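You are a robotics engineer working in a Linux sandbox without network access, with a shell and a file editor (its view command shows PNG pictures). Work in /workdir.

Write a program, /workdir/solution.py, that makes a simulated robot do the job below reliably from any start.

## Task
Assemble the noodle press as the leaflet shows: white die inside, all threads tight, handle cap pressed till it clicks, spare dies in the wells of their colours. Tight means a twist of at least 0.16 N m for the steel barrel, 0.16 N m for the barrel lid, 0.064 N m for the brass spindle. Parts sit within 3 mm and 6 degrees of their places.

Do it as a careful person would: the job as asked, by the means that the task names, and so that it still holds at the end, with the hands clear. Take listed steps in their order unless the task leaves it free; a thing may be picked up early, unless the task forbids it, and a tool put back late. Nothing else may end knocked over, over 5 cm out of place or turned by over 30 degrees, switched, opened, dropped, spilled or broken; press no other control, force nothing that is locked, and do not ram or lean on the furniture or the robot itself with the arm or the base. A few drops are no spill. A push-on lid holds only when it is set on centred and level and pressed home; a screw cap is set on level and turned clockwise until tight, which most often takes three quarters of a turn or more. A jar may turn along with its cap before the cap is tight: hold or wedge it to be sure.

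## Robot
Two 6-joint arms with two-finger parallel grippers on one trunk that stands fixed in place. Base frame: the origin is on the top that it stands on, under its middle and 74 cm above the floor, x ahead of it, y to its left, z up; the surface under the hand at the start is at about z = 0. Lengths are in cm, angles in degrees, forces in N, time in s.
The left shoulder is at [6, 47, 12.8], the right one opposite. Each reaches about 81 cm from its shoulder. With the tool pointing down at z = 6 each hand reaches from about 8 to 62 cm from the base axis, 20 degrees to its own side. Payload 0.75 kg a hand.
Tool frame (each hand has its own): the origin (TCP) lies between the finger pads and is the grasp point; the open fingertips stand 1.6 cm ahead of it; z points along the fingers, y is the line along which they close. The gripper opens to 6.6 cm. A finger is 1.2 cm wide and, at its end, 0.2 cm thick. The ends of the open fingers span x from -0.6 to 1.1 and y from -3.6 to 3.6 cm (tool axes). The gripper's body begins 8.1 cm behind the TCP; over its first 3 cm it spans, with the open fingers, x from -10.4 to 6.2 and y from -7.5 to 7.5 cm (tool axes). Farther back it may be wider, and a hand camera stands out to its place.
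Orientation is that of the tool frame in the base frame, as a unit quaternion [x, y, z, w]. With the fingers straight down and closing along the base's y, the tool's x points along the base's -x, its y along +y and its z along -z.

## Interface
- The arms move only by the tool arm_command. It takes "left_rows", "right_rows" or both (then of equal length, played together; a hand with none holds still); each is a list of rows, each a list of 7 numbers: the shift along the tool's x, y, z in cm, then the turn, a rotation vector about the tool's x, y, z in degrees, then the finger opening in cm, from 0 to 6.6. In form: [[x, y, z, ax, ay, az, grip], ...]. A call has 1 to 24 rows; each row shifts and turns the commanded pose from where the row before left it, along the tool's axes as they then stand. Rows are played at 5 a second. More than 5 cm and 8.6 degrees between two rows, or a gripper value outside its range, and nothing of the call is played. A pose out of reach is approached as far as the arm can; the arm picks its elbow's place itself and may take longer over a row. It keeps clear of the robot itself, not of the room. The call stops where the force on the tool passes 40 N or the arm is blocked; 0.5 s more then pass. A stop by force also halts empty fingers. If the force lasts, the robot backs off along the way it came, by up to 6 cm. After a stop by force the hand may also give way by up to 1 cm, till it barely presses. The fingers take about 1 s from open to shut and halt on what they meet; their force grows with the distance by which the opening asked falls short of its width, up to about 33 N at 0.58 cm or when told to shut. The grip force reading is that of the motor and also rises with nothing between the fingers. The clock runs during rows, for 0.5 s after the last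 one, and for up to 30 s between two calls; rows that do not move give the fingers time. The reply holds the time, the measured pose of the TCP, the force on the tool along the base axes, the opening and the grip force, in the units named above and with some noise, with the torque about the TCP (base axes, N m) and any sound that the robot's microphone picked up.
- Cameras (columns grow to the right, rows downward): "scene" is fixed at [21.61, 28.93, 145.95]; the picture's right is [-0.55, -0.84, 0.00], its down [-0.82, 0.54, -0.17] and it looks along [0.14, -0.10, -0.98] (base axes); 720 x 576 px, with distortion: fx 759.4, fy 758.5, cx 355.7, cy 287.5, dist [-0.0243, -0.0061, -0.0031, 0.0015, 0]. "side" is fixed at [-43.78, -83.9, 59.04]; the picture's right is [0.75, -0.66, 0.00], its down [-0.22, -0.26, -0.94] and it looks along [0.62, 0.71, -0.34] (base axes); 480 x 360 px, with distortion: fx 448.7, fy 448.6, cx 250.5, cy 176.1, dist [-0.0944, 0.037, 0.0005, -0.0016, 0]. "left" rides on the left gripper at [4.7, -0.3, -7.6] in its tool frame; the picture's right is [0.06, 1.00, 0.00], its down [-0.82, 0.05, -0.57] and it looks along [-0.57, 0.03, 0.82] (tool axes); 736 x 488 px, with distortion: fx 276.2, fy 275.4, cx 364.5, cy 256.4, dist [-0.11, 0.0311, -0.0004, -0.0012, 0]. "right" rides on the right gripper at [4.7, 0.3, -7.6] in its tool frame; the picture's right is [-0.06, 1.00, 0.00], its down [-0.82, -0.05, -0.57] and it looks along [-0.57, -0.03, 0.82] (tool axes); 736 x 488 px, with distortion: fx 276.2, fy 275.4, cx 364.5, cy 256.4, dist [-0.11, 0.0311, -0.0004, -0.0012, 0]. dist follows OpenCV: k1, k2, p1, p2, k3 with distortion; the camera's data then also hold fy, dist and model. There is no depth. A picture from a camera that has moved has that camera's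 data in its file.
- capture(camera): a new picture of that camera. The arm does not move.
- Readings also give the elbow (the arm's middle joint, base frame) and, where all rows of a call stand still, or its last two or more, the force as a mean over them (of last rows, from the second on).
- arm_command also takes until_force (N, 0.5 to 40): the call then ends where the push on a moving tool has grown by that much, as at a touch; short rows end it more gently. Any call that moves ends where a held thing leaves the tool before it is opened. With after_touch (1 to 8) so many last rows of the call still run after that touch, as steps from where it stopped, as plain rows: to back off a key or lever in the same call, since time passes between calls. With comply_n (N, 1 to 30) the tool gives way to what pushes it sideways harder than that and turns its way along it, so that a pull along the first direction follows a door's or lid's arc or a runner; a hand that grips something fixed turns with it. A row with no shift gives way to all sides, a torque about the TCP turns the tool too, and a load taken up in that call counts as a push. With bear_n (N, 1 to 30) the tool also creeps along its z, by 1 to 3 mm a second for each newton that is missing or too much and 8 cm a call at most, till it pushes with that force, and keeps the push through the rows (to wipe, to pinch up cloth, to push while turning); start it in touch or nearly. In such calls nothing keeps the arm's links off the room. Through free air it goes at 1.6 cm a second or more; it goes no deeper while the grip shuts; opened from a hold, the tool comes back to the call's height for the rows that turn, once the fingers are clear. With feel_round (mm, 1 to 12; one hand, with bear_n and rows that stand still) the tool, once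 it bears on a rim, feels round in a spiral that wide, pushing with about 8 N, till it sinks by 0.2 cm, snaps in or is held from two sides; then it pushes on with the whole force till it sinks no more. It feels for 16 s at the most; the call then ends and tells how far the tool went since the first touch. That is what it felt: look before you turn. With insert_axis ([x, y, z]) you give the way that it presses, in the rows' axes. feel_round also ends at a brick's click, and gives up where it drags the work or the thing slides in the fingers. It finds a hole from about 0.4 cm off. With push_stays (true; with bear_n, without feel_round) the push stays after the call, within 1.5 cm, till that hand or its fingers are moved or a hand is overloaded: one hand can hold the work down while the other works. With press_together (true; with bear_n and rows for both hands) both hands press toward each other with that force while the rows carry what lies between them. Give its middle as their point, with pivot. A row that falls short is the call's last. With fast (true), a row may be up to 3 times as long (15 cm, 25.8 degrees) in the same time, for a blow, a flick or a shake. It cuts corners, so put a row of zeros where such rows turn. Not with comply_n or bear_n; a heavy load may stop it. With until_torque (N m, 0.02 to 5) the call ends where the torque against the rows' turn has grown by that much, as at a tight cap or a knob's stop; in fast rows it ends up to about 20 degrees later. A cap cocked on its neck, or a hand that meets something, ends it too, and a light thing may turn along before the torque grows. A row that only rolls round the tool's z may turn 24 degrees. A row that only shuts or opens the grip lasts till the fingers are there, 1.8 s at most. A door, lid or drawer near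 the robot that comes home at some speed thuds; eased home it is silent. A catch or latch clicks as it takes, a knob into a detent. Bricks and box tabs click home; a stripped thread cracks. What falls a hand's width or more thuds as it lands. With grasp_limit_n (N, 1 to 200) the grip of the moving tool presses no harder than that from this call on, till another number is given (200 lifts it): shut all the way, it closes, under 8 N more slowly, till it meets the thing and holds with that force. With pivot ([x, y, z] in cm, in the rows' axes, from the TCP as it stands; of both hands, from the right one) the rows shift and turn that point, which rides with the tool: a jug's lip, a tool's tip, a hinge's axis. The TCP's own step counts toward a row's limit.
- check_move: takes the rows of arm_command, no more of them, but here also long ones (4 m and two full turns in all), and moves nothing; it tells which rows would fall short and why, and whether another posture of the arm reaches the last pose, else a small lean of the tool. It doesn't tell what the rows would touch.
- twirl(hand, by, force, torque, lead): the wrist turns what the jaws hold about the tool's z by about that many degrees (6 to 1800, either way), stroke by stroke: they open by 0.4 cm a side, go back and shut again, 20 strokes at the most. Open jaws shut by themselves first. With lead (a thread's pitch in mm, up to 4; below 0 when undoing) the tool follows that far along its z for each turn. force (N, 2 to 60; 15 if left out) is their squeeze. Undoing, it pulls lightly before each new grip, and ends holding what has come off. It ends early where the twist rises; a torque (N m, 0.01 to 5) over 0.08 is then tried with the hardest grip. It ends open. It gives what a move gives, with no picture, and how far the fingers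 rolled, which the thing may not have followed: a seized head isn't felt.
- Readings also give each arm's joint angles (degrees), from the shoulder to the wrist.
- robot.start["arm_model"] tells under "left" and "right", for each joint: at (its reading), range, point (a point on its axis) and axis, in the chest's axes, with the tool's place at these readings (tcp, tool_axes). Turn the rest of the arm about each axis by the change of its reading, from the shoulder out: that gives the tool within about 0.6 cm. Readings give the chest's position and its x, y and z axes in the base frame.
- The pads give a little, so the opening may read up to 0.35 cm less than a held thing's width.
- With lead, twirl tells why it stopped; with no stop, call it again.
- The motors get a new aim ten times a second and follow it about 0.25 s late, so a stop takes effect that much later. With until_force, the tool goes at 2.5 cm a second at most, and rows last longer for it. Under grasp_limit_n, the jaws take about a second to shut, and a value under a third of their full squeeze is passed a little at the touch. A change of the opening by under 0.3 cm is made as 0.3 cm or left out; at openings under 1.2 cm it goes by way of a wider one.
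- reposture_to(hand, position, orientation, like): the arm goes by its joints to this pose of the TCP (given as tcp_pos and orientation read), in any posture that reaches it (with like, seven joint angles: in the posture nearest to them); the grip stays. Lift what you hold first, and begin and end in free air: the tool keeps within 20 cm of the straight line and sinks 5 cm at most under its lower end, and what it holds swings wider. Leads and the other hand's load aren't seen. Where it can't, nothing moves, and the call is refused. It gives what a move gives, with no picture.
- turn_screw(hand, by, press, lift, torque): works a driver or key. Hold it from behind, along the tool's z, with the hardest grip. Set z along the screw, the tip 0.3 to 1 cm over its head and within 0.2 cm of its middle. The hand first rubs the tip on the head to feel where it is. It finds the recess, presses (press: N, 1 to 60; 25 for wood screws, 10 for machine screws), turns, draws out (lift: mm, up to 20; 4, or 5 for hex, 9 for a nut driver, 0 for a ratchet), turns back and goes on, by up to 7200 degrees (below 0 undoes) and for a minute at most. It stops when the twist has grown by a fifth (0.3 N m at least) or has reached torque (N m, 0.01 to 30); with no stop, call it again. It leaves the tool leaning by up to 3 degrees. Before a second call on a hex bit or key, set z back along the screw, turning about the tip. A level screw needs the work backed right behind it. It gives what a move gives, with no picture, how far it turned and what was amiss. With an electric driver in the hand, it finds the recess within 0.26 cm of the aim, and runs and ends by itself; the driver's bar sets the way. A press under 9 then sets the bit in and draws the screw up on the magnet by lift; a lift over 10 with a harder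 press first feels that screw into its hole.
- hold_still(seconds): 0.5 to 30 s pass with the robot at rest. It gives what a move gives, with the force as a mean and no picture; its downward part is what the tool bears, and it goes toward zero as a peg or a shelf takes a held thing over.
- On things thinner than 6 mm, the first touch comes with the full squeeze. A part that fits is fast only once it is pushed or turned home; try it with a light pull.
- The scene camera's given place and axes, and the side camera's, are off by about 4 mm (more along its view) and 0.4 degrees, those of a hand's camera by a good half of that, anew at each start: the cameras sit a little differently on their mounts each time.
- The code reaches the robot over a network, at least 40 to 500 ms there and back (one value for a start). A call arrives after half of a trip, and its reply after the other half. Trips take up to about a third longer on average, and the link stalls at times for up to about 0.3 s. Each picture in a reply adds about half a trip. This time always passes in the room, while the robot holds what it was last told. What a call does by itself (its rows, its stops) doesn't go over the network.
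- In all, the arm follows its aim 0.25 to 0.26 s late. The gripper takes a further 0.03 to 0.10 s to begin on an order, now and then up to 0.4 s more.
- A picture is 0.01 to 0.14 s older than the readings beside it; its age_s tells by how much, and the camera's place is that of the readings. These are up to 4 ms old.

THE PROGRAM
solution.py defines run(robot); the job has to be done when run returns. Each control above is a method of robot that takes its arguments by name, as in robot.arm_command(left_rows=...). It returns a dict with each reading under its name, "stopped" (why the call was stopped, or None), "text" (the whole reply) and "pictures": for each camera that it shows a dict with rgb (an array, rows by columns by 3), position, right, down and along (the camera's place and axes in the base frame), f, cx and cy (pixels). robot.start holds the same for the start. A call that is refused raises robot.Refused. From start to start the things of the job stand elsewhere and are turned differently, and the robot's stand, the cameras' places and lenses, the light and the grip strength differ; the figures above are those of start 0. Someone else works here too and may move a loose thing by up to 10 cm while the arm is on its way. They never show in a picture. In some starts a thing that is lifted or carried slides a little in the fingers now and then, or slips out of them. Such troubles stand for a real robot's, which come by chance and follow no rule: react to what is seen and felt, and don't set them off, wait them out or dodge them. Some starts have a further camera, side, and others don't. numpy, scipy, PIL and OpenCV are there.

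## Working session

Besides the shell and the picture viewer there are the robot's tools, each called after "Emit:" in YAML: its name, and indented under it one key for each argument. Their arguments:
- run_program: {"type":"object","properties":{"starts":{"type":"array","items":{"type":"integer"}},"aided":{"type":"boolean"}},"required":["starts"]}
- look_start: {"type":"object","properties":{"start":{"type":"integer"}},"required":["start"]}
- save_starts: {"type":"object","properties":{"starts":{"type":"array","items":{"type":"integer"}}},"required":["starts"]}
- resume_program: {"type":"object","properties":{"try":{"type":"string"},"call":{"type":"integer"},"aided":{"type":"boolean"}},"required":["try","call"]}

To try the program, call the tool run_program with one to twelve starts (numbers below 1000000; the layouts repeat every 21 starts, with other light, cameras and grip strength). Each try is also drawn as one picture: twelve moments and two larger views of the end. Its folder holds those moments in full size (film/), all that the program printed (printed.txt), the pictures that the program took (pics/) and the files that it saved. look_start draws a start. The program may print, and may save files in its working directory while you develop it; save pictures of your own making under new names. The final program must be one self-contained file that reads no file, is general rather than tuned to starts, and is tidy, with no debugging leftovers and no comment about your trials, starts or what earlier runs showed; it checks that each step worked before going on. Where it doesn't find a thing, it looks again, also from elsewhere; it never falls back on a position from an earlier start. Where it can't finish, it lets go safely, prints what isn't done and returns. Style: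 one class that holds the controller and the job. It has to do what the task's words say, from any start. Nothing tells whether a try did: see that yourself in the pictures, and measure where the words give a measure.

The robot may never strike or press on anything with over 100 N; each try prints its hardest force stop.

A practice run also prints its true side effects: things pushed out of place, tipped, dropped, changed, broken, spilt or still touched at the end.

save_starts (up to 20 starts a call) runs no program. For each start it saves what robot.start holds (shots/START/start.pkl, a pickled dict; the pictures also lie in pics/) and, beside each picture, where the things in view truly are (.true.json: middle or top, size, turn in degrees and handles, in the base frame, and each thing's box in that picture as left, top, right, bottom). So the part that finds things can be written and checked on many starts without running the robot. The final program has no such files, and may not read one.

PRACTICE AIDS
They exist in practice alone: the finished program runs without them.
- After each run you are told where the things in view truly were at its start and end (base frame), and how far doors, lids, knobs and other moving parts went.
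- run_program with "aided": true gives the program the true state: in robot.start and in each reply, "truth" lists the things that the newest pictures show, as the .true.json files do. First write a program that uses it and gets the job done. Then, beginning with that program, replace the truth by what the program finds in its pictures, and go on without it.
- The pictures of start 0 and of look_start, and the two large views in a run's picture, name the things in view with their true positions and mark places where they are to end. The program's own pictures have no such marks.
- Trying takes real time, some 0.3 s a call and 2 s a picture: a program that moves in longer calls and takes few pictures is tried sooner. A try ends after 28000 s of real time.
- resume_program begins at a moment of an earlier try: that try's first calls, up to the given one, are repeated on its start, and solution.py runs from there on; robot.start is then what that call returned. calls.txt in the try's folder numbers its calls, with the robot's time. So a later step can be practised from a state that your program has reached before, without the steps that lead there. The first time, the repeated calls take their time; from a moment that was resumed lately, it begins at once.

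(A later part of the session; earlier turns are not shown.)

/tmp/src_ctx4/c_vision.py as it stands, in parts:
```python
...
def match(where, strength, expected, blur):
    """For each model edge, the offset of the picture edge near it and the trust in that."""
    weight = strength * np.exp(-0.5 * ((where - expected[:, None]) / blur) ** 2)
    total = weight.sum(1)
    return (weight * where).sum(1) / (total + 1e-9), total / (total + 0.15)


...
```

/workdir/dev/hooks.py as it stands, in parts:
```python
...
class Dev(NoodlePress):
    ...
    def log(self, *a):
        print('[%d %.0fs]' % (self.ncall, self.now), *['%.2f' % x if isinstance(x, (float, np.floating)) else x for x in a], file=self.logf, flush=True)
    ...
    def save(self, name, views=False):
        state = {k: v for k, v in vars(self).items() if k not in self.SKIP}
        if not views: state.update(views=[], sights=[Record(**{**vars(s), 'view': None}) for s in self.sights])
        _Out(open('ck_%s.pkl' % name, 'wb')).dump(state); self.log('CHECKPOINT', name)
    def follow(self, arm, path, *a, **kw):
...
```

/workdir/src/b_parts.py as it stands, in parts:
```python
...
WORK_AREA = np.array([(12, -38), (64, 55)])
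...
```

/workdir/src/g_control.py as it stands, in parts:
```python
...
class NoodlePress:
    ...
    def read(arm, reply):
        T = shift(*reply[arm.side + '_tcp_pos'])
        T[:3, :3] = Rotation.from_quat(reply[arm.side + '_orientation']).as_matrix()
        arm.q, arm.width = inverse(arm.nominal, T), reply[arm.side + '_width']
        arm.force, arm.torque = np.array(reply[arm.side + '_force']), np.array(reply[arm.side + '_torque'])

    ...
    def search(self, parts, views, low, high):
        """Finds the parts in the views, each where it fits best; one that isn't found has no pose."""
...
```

Emit:
run_program:
  starts: [0,1,2,3,4,5]

```text
start 0: the program ran to its end; ended at 1801 s after 838 calls; force stops 0; side effects: none; picture: runs/022_start0/film.png
truly, at the start (base frame, cm): noodle bowl middle [41.9, 27.8, 3.3], turned 162.0 degrees; steel pillar middle [33.2, 44.9, 4.7], turned 77.0 degrees; steel pillar middle [32.5, 50.2, 3.5], turned 60.0 degrees; press bridge middle [40.4, 47.0, 2.0], turned -100.0 degrees; white noodle die middle [14.3, 25.5, 0.8], turned -96.0 degrees; red noodle die middle [29.1, -27.7, 2.0], turned -178.0 degrees; green noodle die middle [25.7, 11.8, 2.0], turned 112.0 degrees; yellow noodle die middle [39.5, -24.6, 2.0], turned -168.0 degrees; orange piston middle [15.6, 32.0, 2.5], turned 9.0 degrees; cross handle middle [53.0, -17.9, 1.4], turned -34.0 degrees; steel barrel middle [27.7, 26.4, 4.1], turned -93.0 degrees; barrel lid middle [22.6, 0.7, 2.4], turned -26.0 degrees; brass spindle middle [53.0, 8.9, 1.4], turned -8.0 degrees; handle cap middle [30.3, -12.1, 2.0], turned 123.0 degrees; noodle press leaflet middle [61.9, 38.8, 13.3], turned -90.0 degrees; press foot middle [39.1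, 8.8, 2.6], turned -90.0 degrees
truly, at the end (base frame, cm): noodle bowl middle [42.1, 8.7, 4.7], turned 47.0 degrees; steel pillar middle [42.0, 1.1, 6.2], turned -53.0 degrees; steel pillar middle [42.1, 16.3, 6.2], turned 126.0 degrees; press bridge middle [42.1, 8.7, 9.3], turned -91.0 degrees; white noodle die middle [42.0, 8.7, 10.3], turned -157.0 degrees; red noodle die middle [33.3, 15.4, 3.4], turned 120.0 degrees; green noodle die middle [33.4, 8.7, 3.4], turned 1.0 degrees; yellow noodle die middle [33.4, 2.3, 3.5], turned -98.0 degrees; orange piston middle [42.0, 8.6, 13.0], turned 96.0 degrees; cross handle middle [42.1, 8.7, 19.5], turned 119.0 degrees; steel barrel middle [42.1, 8.7, 12.4], turned -57.0 degrees; barrel lid middle [42.1, 8.7, 15.6], turned -94.0 degrees; brass spindle middle [42.1, 8.7, 17.9], turned -120.0 degrees; handle cap middle [42.1, 8.7, 20.9], turned -152.0 degrees; yellow t-shirt middle [31.6, -41.2, 1.2], its own corners (two of the hem, then the upper outer ends) [[19.1, -34.1, 0.2], [20.4, -33.8, 1.2], [29.2, -42.2, 1.6], [29.7, -43.8, 0.5]], the middle of its top edge [21.8, -48.3, 0.9], 25% lying open; noodle press leaflet middle [61.9, 38.8, 13.3], turned -90.0 degrees
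Trouble: the bridge is not where it was.
Trouble: there is no clear way for the left arm.
The press is assembled.
real 2483 robot 1801 calls 838

start 1: the program ran to its end; ended at 2304 s after 1041 calls; force stops 0; side effects: none; picture: runs/022_start1/film.png
truly, at the start (base frame, cm): noodle bowl middle [41.0, 26.7, 3.3], turned -101.0 degrees; steel pillar middle [31.4, 28.0, 4.7], turned 71.0 degrees; steel pillar middle [31.5, 31.3, 4.7], turned -90.0 degrees; press bridge middle [37.1, 46.7, 2.0], turned -136.0 degrees; white noodle die middle [20.5, 45.0, 2.0], turned -170.0 degrees; red noodle die middle [39.5, -6.9, 2.0], turned -176.0 degrees; green noodle die middle [27.8, -25.0, 2.0], turned 28.0 degrees; yellow noodle die middle [39.2, -25.5, 2.0], turned 23.0 degrees; orange piston middle [15.0, 23.9, 1.9], turned 73.0 degrees; cross handle middle [53.2, -14.7, 1.3], turned 65.0 degrees; steel barrel middle [24.8, 29.9, 4.1], turned 61.0 degrees; barrel lid middle [25.1, 12.1, 2.4], turned -84.0 degrees; brass spindle middle [55.1, 7.8, 1.3], turned 20.0 degrees; handle cap middle [44.5, -23.3, 2.0], turned 115.0 degrees; pastry board middle [34.5, 8.8, 1.7], turned -90.0 degrees; press foot middle [39.1, 8.8, 2.6], turned -90.0 degrees
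truly, at the end (base frame, cm): noodle bowl middle [42.1, 8.6, 4.7], turned 120.0 degrees; steel pillar middle [42.1, 16.4, 6.2], turned -64.0 degrees; steel pillar middle [42.0, 1.2, 6.2], turned 64.0 degrees; press bridge middle [42.1, 8.8, 9.3], turned 89.0 degrees; white noodle die middle [42.0, 8.8, 10.3], turned 16.0 degrees; red noodle die middle [33.2, 15.3, 3.4], turned -151.0 degrees; green noodle die middle [33.3, 8.9, 3.4], turned -175.0 degrees; yellow noodle die middle [33.2, 2.3, 3.4], turned -75.0 degrees; orange piston middle [42.0, 8.9, 13.0], turned -12.0 degrees; cross handle middle [42.1, 8.8, 19.5], turned -117.0 degrees; steel barrel middle [42.1, 8.8, 12.4], turned -57.0 degrees; barrel lid middle [42.1, 8.8, 15.6], turned 172.0 degrees; brass spindle middle [42.1, 8.8, 17.9], turned -57.0 degrees; handle cap middle [42.1, 8.8, 20.9], turned -89.0 degrees; yellow t-shirt middle [31.6, -41.1, 1.2], its own corners (two of the hem, then the upper outer ends) [[19.1, -34.1, 0.2], [20.4, -33.7, 1.2], [29.2, -42.2, 1.6], [29.7, -43.8, 0.5]], the middle of its top edge [21.9, -48.3, 0.9], 25% lying open; noodle press leaflet middle [61.9, 38.8, 13.3], turned -90.0 degrees
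Trouble: the pillar does not sit in its place.
Trouble: the fingers do not get round the spindle.
Trouble: the cap is not where it was.
The press is assembled.
real 2948 robot 2304 calls 1041

start 2: the program ran to its end; ended at 1965 s after 874 calls; force stops 0; side effects: none; picture: runs/022_start2/film.png
truly, at the start (base frame, cm): noodle bowl middle [43.5, 28.3, 3.3], turned -90.0 degrees; steel pillar middle [32.9, 23.3, 4.7], turned 77.0 degrees; steel pillar middle [35.5, 31.3, 4.7], turned 177.0 degrees; press bridge middle [36.5, 47.4, 1.9], turned 114.0 degrees; white noodle die middle [21.1, 39.7, 2.0], turned -173.0 degrees; red noodle die middle [52.9, -16.2, 1.5], turned -157.0 degrees; green noodle die middle [37.8, -10.3, 2.0], turned 11.0 degrees; yellow noodle die middle [26.3, -10.8, 2.0], turned -4.0 degrees; orange piston middle [16.1, 33.5, 2.6], turned 90.0 degrees; cross handle middle [31.9, -23.5, 1.8], turned -33.0 degrees; steel barrel middle [23.5, 23.8, 4.1], turned -90.0 degrees; barrel lid middle [42.9, -23.6, 2.4], turned 156.0 degrees; brass spindle middle [31.3, -14.8, 2.5], turned 11.0 degrees; handle cap middle [26.9, 13.2, 2.0], turned -65.0 degrees; noodle press leaflet middle [61.9, 38.8, 13.3], turned -90.0 degrees; press foot middle [39.1, 8.8, 2.6], turned -90.0 degrees
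truly, at the end (base frame, cm): noodle bowl middle [42.1, 8.7, 4.7], turned -137.0 degrees; steel pillar middle [42.1, 16.4, 6.2], turned 56.0 degrees; steel pillar middle [42.0, 1.2, 6.2], turned 65.0 degrees; press bridge middle [42.1, 8.9, 9.3], turned 89.0 degrees; white noodle die middle [42.1, 9.0, 10.3], turned 45.0 degrees; red noodle die middle [53.3, -16.2, 1.4], turned -158.0 degrees; green noodle die middle [37.8, -10.3, 2.0], turned 11.0 degrees; yellow noodle die middle [26.3, -10.8, 2.0], turned -4.0 degrees; cross handle middle [31.9, -23.5, 1.8], turned -33.0 degrees; steel barrel middle [42.1, 8.9, 12.4], turned -33.0 degrees; barrel lid middle [42.1, 8.9, 15.6], turned -22.0 degrees; brass spindle middle [42.1, 8.9, 17.9], turned -179.0 degrees; handle cap middle [24.1, 22.3, 2.0], turned -46.0 degrees; yellow t-shirt middle [31.6, -41.2, 1.2], its own corners (two of the hem, then the upper outer ends) [[19.1, -34.1, 0.2], [20.4, -33.8, 1.2], [29.2, -42.2, 1.6], [29.7, -43.8, 0.5]], the middle of its top edge [21.8, -48.3, 0.9], 25% lying open; noodle press leaflet middle [61.9, 38.8, 13.3], turned -90.0 degrees; pastry board middle [34.5, 8.8, 1.7], turned -90.0 degrees
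Trouble: the left arm was stopped on its way.
Trouble: the spindle is not where it was.
Trouble: there is no way to grasp the handle.
Trouble: there is no way to grasp the handle.
Trouble: there is no way to grasp the handle.
Trouble: there is no way to grasp the handle.
Trouble: there is no way to grasp the handle.
Trouble: there is no way to grasp the handle.
Trouble: there is no way to grasp the handle.
Trouble: there is no way to grasp the handle.
Trouble: there is no way to grasp the handle.
Trouble: there is no way to grasp the handle.
Trouble: there is no way to grasp the handle.
Giving up: there is no way to grasp the handle.
Not done: handle, cap, red die, green die, yellow die.
real 2653 robot 1965 calls 874

start 3: the program ran to its end; ended at 873 s after 403 calls; force stops 0; side effects: none; picture: runs/022_start3/film.png
truly, at the start (base frame, cm): noodle bowl middle [43.5, 28.3, 3.3], turned -90.0 degrees; steel pillar middle [34.5, 22.5, 4.7], turned -13.0 degrees; steel pillar middle [33.7, 35.3, 4.7], turned 35.0 degrees; press bridge middle [42.2, 46.5, 2.0], turned -43.0 degrees; white noodle die middle [24.0, 44.0, 2.0], turned 91.0 degrees; red noodle die middle [30.7, -15.4, 2.0], turned 119.0 degrees; green noodle die middle [28.5, -8.1, 2.0], turned -101.0 degrees; yellow noodle die middle [24.7, 16.4, 2.0], turned 178.0 degrees; orange piston middle [15.1, 33.4, 1.9], turned -128.0 degrees; cross handle middle [46.3, -23.2, 1.8], turned -103.0 degrees; steel barrel middle [15.1, 21.5, 3.6], turned 106.0 degrees; barrel lid middle [45.0, -9.8, 2.4], turned -19.0 degrees; brass spindle middle [53.1, 13.4, 1.4], turned 14.0 degrees; handle cap middle [16.0, -7.1, 0.8], turned 61.0 degrees; press foot middle [39.1, 8.8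, 2.6], turned -90.0 degrees; pastry board middle [34.5, 8.8, 1.7], turned -90.0 degrees
truly, at the end (base frame, cm): noodle bowl middle [42.1, 8.9, 4.7], turned 97.0 degrees; steel pillar middle [42.1, 16.4, 6.2], turned -6.0 degrees; steel pillar middle [42.0, 1.2, 6.2], turned -99.0 degrees; press bridge middle [42.0, 8.8, 9.3], turned -90.0 degrees; white noodle die middle [42.0, 8.9, 10.3], turned -48.0 degrees; red noodle die middle [30.7, -15.4, 2.0], turned 119.0 degrees; green noodle die middle [28.5, -8.1, 2.0], turned -101.0 degrees; yellow noodle die middle [24.7, 16.4, 2.0], turned 178.0 degrees; orange piston middle [8.5, 30.1, 1.9], turned -132.0 degrees; cross handle middle [46.3, -23.2, 1.8], turned -103.0 degrees; steel barrel middle [42.0, 8.8, 12.4], turned 174.0 degrees; barrel lid middle [45.0, -9.8, 2.4], turned -19.0 degrees; brass spindle middle [53.1, 13.3, 1.4], turned 7.0 degrees; handle cap middle [16.0, -7.1, 0.8], turned 61.0 degrees; yellow t-shirt middle [31.6, -41.2, 1.2], its own corners (two of the hem, then the upper outer ends) [[19.1, -34.1, 0.2], [20.4, -33.8, 1.2], [29.2, -42.2, 1.6], [29.7, -43.8, 0.5]], the middle of its top edge [21.8, -48.3, 0.9], 25% lying open; noodle press leaflet middle [61.9, 38.8, 13.3], turned -90.0 degrees
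Trouble: the piston is not where it was.
Giving up: the piston is not to be found.
Not done: piston, lid, spindle, handle, cap, red die, green die, yellow die.
real 1085 robot 873 calls 403

start 4: the program ran to its end; ended at 188 s after 67 calls; force stops 0; side effects: none; picture: runs/022_start4/film.png
truly, at the start (base frame, cm): noodle bowl middle [43.5, 28.3, 3.3], turned -90.0 degrees; steel pillar middle [31.5, 24.8, 4.7], turned -90.0 degrees; steel pillar middle [36.2, 46.9, 3.5], turned -54.0 degrees; press bridge middle [40.5, 40.8, 2.1], turned 0.0 degrees; white noodle die middle [16.1, 35.8, 1.5], turned 15.0 degrees; red noodle die middle [37.0, -24.2, 2.0], turned 109.0 degrees; green noodle die middle [36.7, -5.9, 2.0], turned -123.0 degrees; yellow noodle die middle [27.5, -7.2, 2.0], turned -90.0 degrees; orange piston middle [14.8, 23.4, 1.9], turned -14.0 degrees; cross handle middle [29.1, -25.2, 1.8], turned 78.0 degrees; steel barrel middle [27.8, 33.2, 4.1], turned -2.0 degrees; barrel lid middle [18.6, -6.0, 2.4], turned -105.0 degrees; brass spindle middle [45.3, -19.6, 2.5], turned 136.0 degrees; handle cap middle [42.2, -29.5, 0.8], turned 110.0 degrees; press foot middle [39.1, 8.8, 2.6], turned -90.0 degrees; pastry board middle [34.5, 8.8, 1.7], turned -90.0 degrees
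truly, at the end (base frame, cm): noodle bowl middle [43.5, 28.3, 3.3], turned -90.0 degrees; steel pillar middle [31.5, 24.8, 4.7], turned -90.0 degrees; steel pillar middle [36.2, 46.9, 3.5], turned -54.0 degrees; press bridge middle [40.5, 40.8, 2.1], turned 0.0 degrees; white noodle die middle [16.1, 35.8, 1.5], turned 15.0 degrees; red noodle die middle [37.0, -24.2, 2.0], turned 109.0 degrees; green noodle die middle [36.7, -5.9, 2.0], turned -123.0 degrees; yellow noodle die middle [27.5, -7.2, 2.0], turned -90.0 degrees; orange piston middle [14.8, 23.4, 1.9], turned -14.0 degrees; cross handle middle [29.1, -25.2, 1.8], turned 78.0 degrees; steel barrel middle [27.8, 33.2, 4.1], turned -2.0 degrees; barrel lid middle [18.6, -6.0, 2.4], turned -105.0 degrees; brass spindle middle [45.3, -19.6, 2.5], turned 136.0 degrees; handle cap middle [42.2, -29.5, 0.8], turned 110.0 degrees; yellow t-shirt middle [31.6, -41.2, 1.2], its own corners (two of the hem, then the upper outer ends) [[19.1, -34.1, 0.2], [20.4, -33.8, 1.2], [29.2, -42.2, 1.6], [29.7, -43.8, 0.5]], the middle of its top edge [21.8, -48.3, 0.9], 25% lying open; noodle press leaflet middle [61.9, 38.8, 13.3], turned -90.0 degrees
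Giving up: a pose is out of reach of the right arm.
Not done: bowl, pillar, pillar, bridge, white die, barrel, piston, lid, spindle, handle, cap, red die, green die, yellow die.
real 167 robot 188 calls 67

start 5: the program ran to its end; ended at 148 s after 62 calls; force stops 0; side effects: none; picture: runs/022_start5/film.png
truly, at the start (base frame, cm): noodle bowl middle [43.5, 23.3, 3.3], turned -90.0 degrees; steel pillar middle [35.0, 22.2, 4.7], turned -114.0 degrees; steel pillar middle [35.4, 43.3, 3.5], turned 24.0 degrees; press bridge middle [40.5, 35.8, 2.1], turned 0.0 degrees; white noodle die middle [16.9, 34.2, 1.7], turned 49.0 degrees; red noodle die middle [18.4, -12.2, 2.0], turned 36.0 degrees; green noodle die middle [27.5, -10.8, 2.0], turned 78.0 degrees; yellow noodle die middle [35.0, -10.8, 2.0], turned -175.0 degrees; orange piston middle [25.9, 26.3, 3.1], turned -177.0 degrees; cross handle middle [28.9, -21.3, 1.8], turned 86.0 degrees; steel barrel middle [13.7, 19.6, 2.9], turned -49.0 degrees; barrel lid middle [46.9, -15.5, 2.4], turned -146.0 degrees; brass spindle middle [47.2, -29.9, 2.5], turned 48.0 degrees; handle cap middle [39.8, -35.1, 0.8], turned 55.0 degrees; press foot middle [39.1, 3.8, 2.6], turned -90.0 degrees; pastry board middle [34.5, 3.8, 1.7], turned -90.0 degrees
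truly, at the end (base frame, cm): noodle bowl middle [43.5, 23.3, 3.3], turned -90.0 degrees; steel pillar middle [35.0, 22.2, 4.7], turned -114.0 degrees; steel pillar middle [35.4, 43.3, 3.5], turned 24.0 degrees; press bridge middle [40.5, 35.8, 2.1], turned 0.0 degrees; white noodle die middle [16.9, 34.2, 1.7], turned 49.0 degrees; red noodle die middle [18.4, -12.2, 2.0], turned 36.0 degrees; green noodle die middle [27.5, -10.8, 2.0], turned 78.0 degrees; yellow noodle die middle [35.0, -10.8, 2.0], turned -175.0 degrees; orange piston middle [25.9, 26.3, 3.1], turned -177.0 degrees; cross handle middle [28.9, -21.3, 1.8], turned 86.0 degrees; steel barrel middle [13.7, 19.6, 2.9], turned -49.0 degrees; barrel lid middle [46.9, -15.5, 2.4], turned -146.0 degrees; brass spindle middle [47.2, -29.9, 2.5], turned 48.0 degrees; handle cap middle [39.8, -35.1, 0.8], turned 55.0 degrees; yellow t-shirt middle [31.6, -46.1, 1.2], its own corners (two of the hem, then the upper outer ends) [[19.1, -39.1, 0.2], [20.4, -38.7, 1.2], [29.2, -47.2, 1.6], [29.7, -48.8, 0.5]], the middle of its top edge [21.9, -53.3, 0.9], 25% lying open; noodle press leaflet middle [61.9, 33.8, 13.3], turned -90.0 degrees
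Giving up: a pose is out of reach of the right arm.
Not done: bowl, pillar, pillar, bridge, white die, barrel, piston, lid, spindle, handle, cap, red die, green die, yellow die.
real 144 robot 148 calls 62
```

```bash
cd /workdir
cat > dev/lg.py <<'E'
"""lg.py RUN START [from to] : compact log; without a range only the lines round troubles"""
import sys, re, glob
L = open(glob.glob('/workdir/runs/%03d_start%s/log.txt' % (int(sys.argv[1]), sys.argv[2]))[0]).read().split('\n')
def short(l):
    l = re.sub(r'\s+', ' ', l).replace('; the commanded pose is now the measured one', ''); l = re.sub(r'^\[(\d+) \d+s\]', r'\1', l).replace('[ ', '[').replace(' ]', ']')
    return l.split(' | ')[0][:150] if 'arm_command stop' in l else l[:260 if 'STOCK' in l else 150]
L = [short(l) for l in L if 'CHECKPOINT' not in l and l.strip()]
if len(sys.argv) > 3:
    pat = sys.argv[5] if len(sys.argv) > 5 else '.'
    for l in L:
        m = re.match(r'\d+', l)
        if (not m or int(sys.argv[3]) <= int(m[0]) <= int(sys.argv[4])) and re.search(pat, l): print(l)
else:
    show, seen = set(), set()
    for k, l in enumerate(L):
        if 'TROUBLE' in l and l.split('TROUBLE')[1] not in seen: seen.add(l.split('TROUBLE')[1]); show |= set(range(k - 4, k + 1))
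        if 'STOCK' in l or not l[0].isdigit(): show.add(k)
    for k in sorted(show): print(L[k])
E
pkill -f "sleep 20"; awk 'NR%25==0' /tmp/mem.txt; for s in 0 1 2 3; do echo "== $s"; python3 dev/lg.py 22 $s; done
```

```text
13:07:33 1202 21 15 4 3 258 15 4 3 258 15 4 3 263 15 4 3 258 0.34
13:15:53 1381 21 15 4 3 313 15 4 3 306 15 4 3 310 15 4 3 304 0.17
13:24:14 1128 21 15 4 3 308 15 4 3 310 15 4 3 304 0.02
13:32:35 1107 21 15 4 3 308 15 4 3 310 15 4 3 277 0.00
13:40:55 1109 21 15 4 3 308 15 4 3 310 15 4 3 277 0.22
13:49:16 319 21 15 0.09
13:57:36 254 21 0.02
14:05:57 251 21 0.00
14:14:18 249 21 0.00
== 0
92 STOCK bowl 0.82; pillar 0.63; pillar 0.58; bridge 0.78; white die 0.85; barrel 0.84; piston 0.77; lid 0.79; spindle 0.63; handle 0.76; cap 0.80; red die 0.87; green die 0.82; yellow die 0.82; holder 0.78; holder 0.72; holder 0.79 | sights 18 [-0.41 0.15 0.0
170 MOUNT bridge
170 direct bridge 0.01
172 view 47
172 take bridge left lean 7.22 0.13 638 [-0.43 0.53 -0.04 -1.69 -1.56 -1.46]
172 TROUBLE the bridge is not where it was
185 view 52
185 find bridge 5 0.78 (array([34.55, 51.67, 1.5]), np.float64(4.904962233642806))
185 MOUNT bridge
185 direct bridge 0.01
185 TROUBLE there is no clear way for the left arm
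== 1
92 STOCK bowl 0.77; pillar 0.64; pillar 0.60; bridge 0.77; white die 0.87; barrel 0.82; piston 0.78; lid 0.80; spindle 0.42 MISSING; handle 0.68; cap 0.80; red die 0.80; green die 0.81; yellow die 0.84; holder 0.77; holder 0.73; holder 0.42 MISSING | sights 18
150 view 45
152 view 46
152 carrier foot 0.74 1192 [-0.02 0.01 0.01 0.16 -0.1 -0.09]
152 sits pillar 0.22 298 [-0.37 0.21 0.06 -2.59 -0.85 0.01]
152 TROUBLE the pillar does not sit in its place
619 sink -0.45 [-0.12 -0.13 -0.06 -0.04 0.51 0.79] [1.2 1.6 3.4]
619 in -0.06
619 stroke 50 lean 39.32 [-35.17 26.95 72.31 -34.94 60.2 -115.63]
620 tw 50 50.21 miss -0.56 z 19.67 [-0.15 0.08 0.03] 2.47
628 TROUBLE the fingers do not get round the spindle
885 sink -0.39 [0.02 0.1 -0.07 -0.01 -0.09 0.] [-1. 0.9 6.6]
886 sink -0.69 [0.02 0.1 -0.07 -0.04 -0.2 -0.] [-2.7 -3.1 6.2]
893 view 121
893 take cap left lean 15.00 0.07 74 [0.18 -0.07 0.01 0.01 0.13 0.]
893 TROUBLE the cap is not where it was
== 2
89 STOCK bowl 0.72; pillar 0.57; pillar 0.55; bridge 0.75; white die 0.82; barrel 0.77; piston 0.73; lid 0.73; spindle 0.55; handle 0.70; cap 0.71; red die 0.78; green die 0.76; yellow die 0.81; holder 0.76; holder 0.66; holder 0.66 | sights 18 [1.52 0.26 0.08
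348 view 61
348 take lid left lean 0.00 0.76 267 [-0.09 0.01 -0.04 -0.16 0.22 -0.]
353 grip lid -0.01 [0.03 -0.08 -0.13 0.24 0. 0.03]
355 arm_command stopped in row 7 (left hand): the held thing left the tool
355 TROUBLE the left arm was stopped on its way
458 direct spindle inf
458 relay 3.15 right [20.07 -0.87 2.48]
461 view 70
461 take spindle right lean 29.98 0.20 122 [-0.26 0.28 -0.03 0.33 -1.45 3.86]
461 TROUBLE the spindle is not where it was
649 view 82
651 view 83
651 hex [0.59 0.6 0.6 0.54 0.49 0.5 0.51 0.53 0.57 0.59] -24 [0.08 -0.05 -0.01 -0.25 0.14 -2.94]
651 direct handle inf
651 TROUBLE there is no way to grasp the handle
== 3
89 STOCK bowl 0.75; pillar 0.58; pillar 0.55; bridge 0.73; white die 0.87; barrel 0.72; piston 0.72; lid 0.68; spindle 0.52; handle 0.69; cap 0.67; red die 0.77; green die 0.79; yellow die 0.84; holder 0.72; holder 0.69; holder 0.69 | sights 18 [0.34 0.05 0.55
275 MOUNT piston
275 direct piston 0.27
278 view 56
278 take piston left lean 10.13 0.10 111 [0.45 0.25 -0.01 0.63 0.17 -0.04]
278 TROUBLE the piston is not where it was
```

```bash
cd /workdir && wc -l src/*.py && ls dev runs
```

```text
  281 src/a_geometry.py
   87 src/b_parts.py
  150 src/c_vision.py
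  164 src/d_search.py
  101 src/e_arm.py
   71 src/f_grips.py
  415 src/g_control.py
  450 src/h_job.py
 1719 total
dev:
__pycache__
an1.py
an2.py
arm.py
build.py
bundle.py
cal1.py
cal2.py
crop.py
dbg.py
fing1.py
fing2.py
fit_foot.py
fit_foot2.py
fit_foot3.py
fit_parts.py
full.py
hooks.py
kin.py
ld.py
lg.py
mock.py
mock2.py
montage.py
off.py
parts0.py
rect.py
sf1.py
sf2.py
sf3.py
shapefit.py
show.py
t_cal.py
t_cal2.py
t_cal3.py
t_det.py
t_moves.py
t_plan.py
t_tips.py
truth.py
upgrade.py
vis.py
x1.py
x2.py
x3.py
x4.py
x5.py
x6.py
x7.py
x8.py
x9.py

runs:
003_start0
004_start0
005_start1
005_start2
005_start3
006_start0
006_start4
007_start19
008_start0
009_start0
009_start1
009_start12
009_start7
010_start13
010_start5
010_start9
011_start9
012_start9
013_start9
014_start9
015_start9
016_start9
017_start9
018_start9
019_start9
020_start9
021_start9
022_start0
022_start1
022_start2
022_start3
022_start4
022_start5
```

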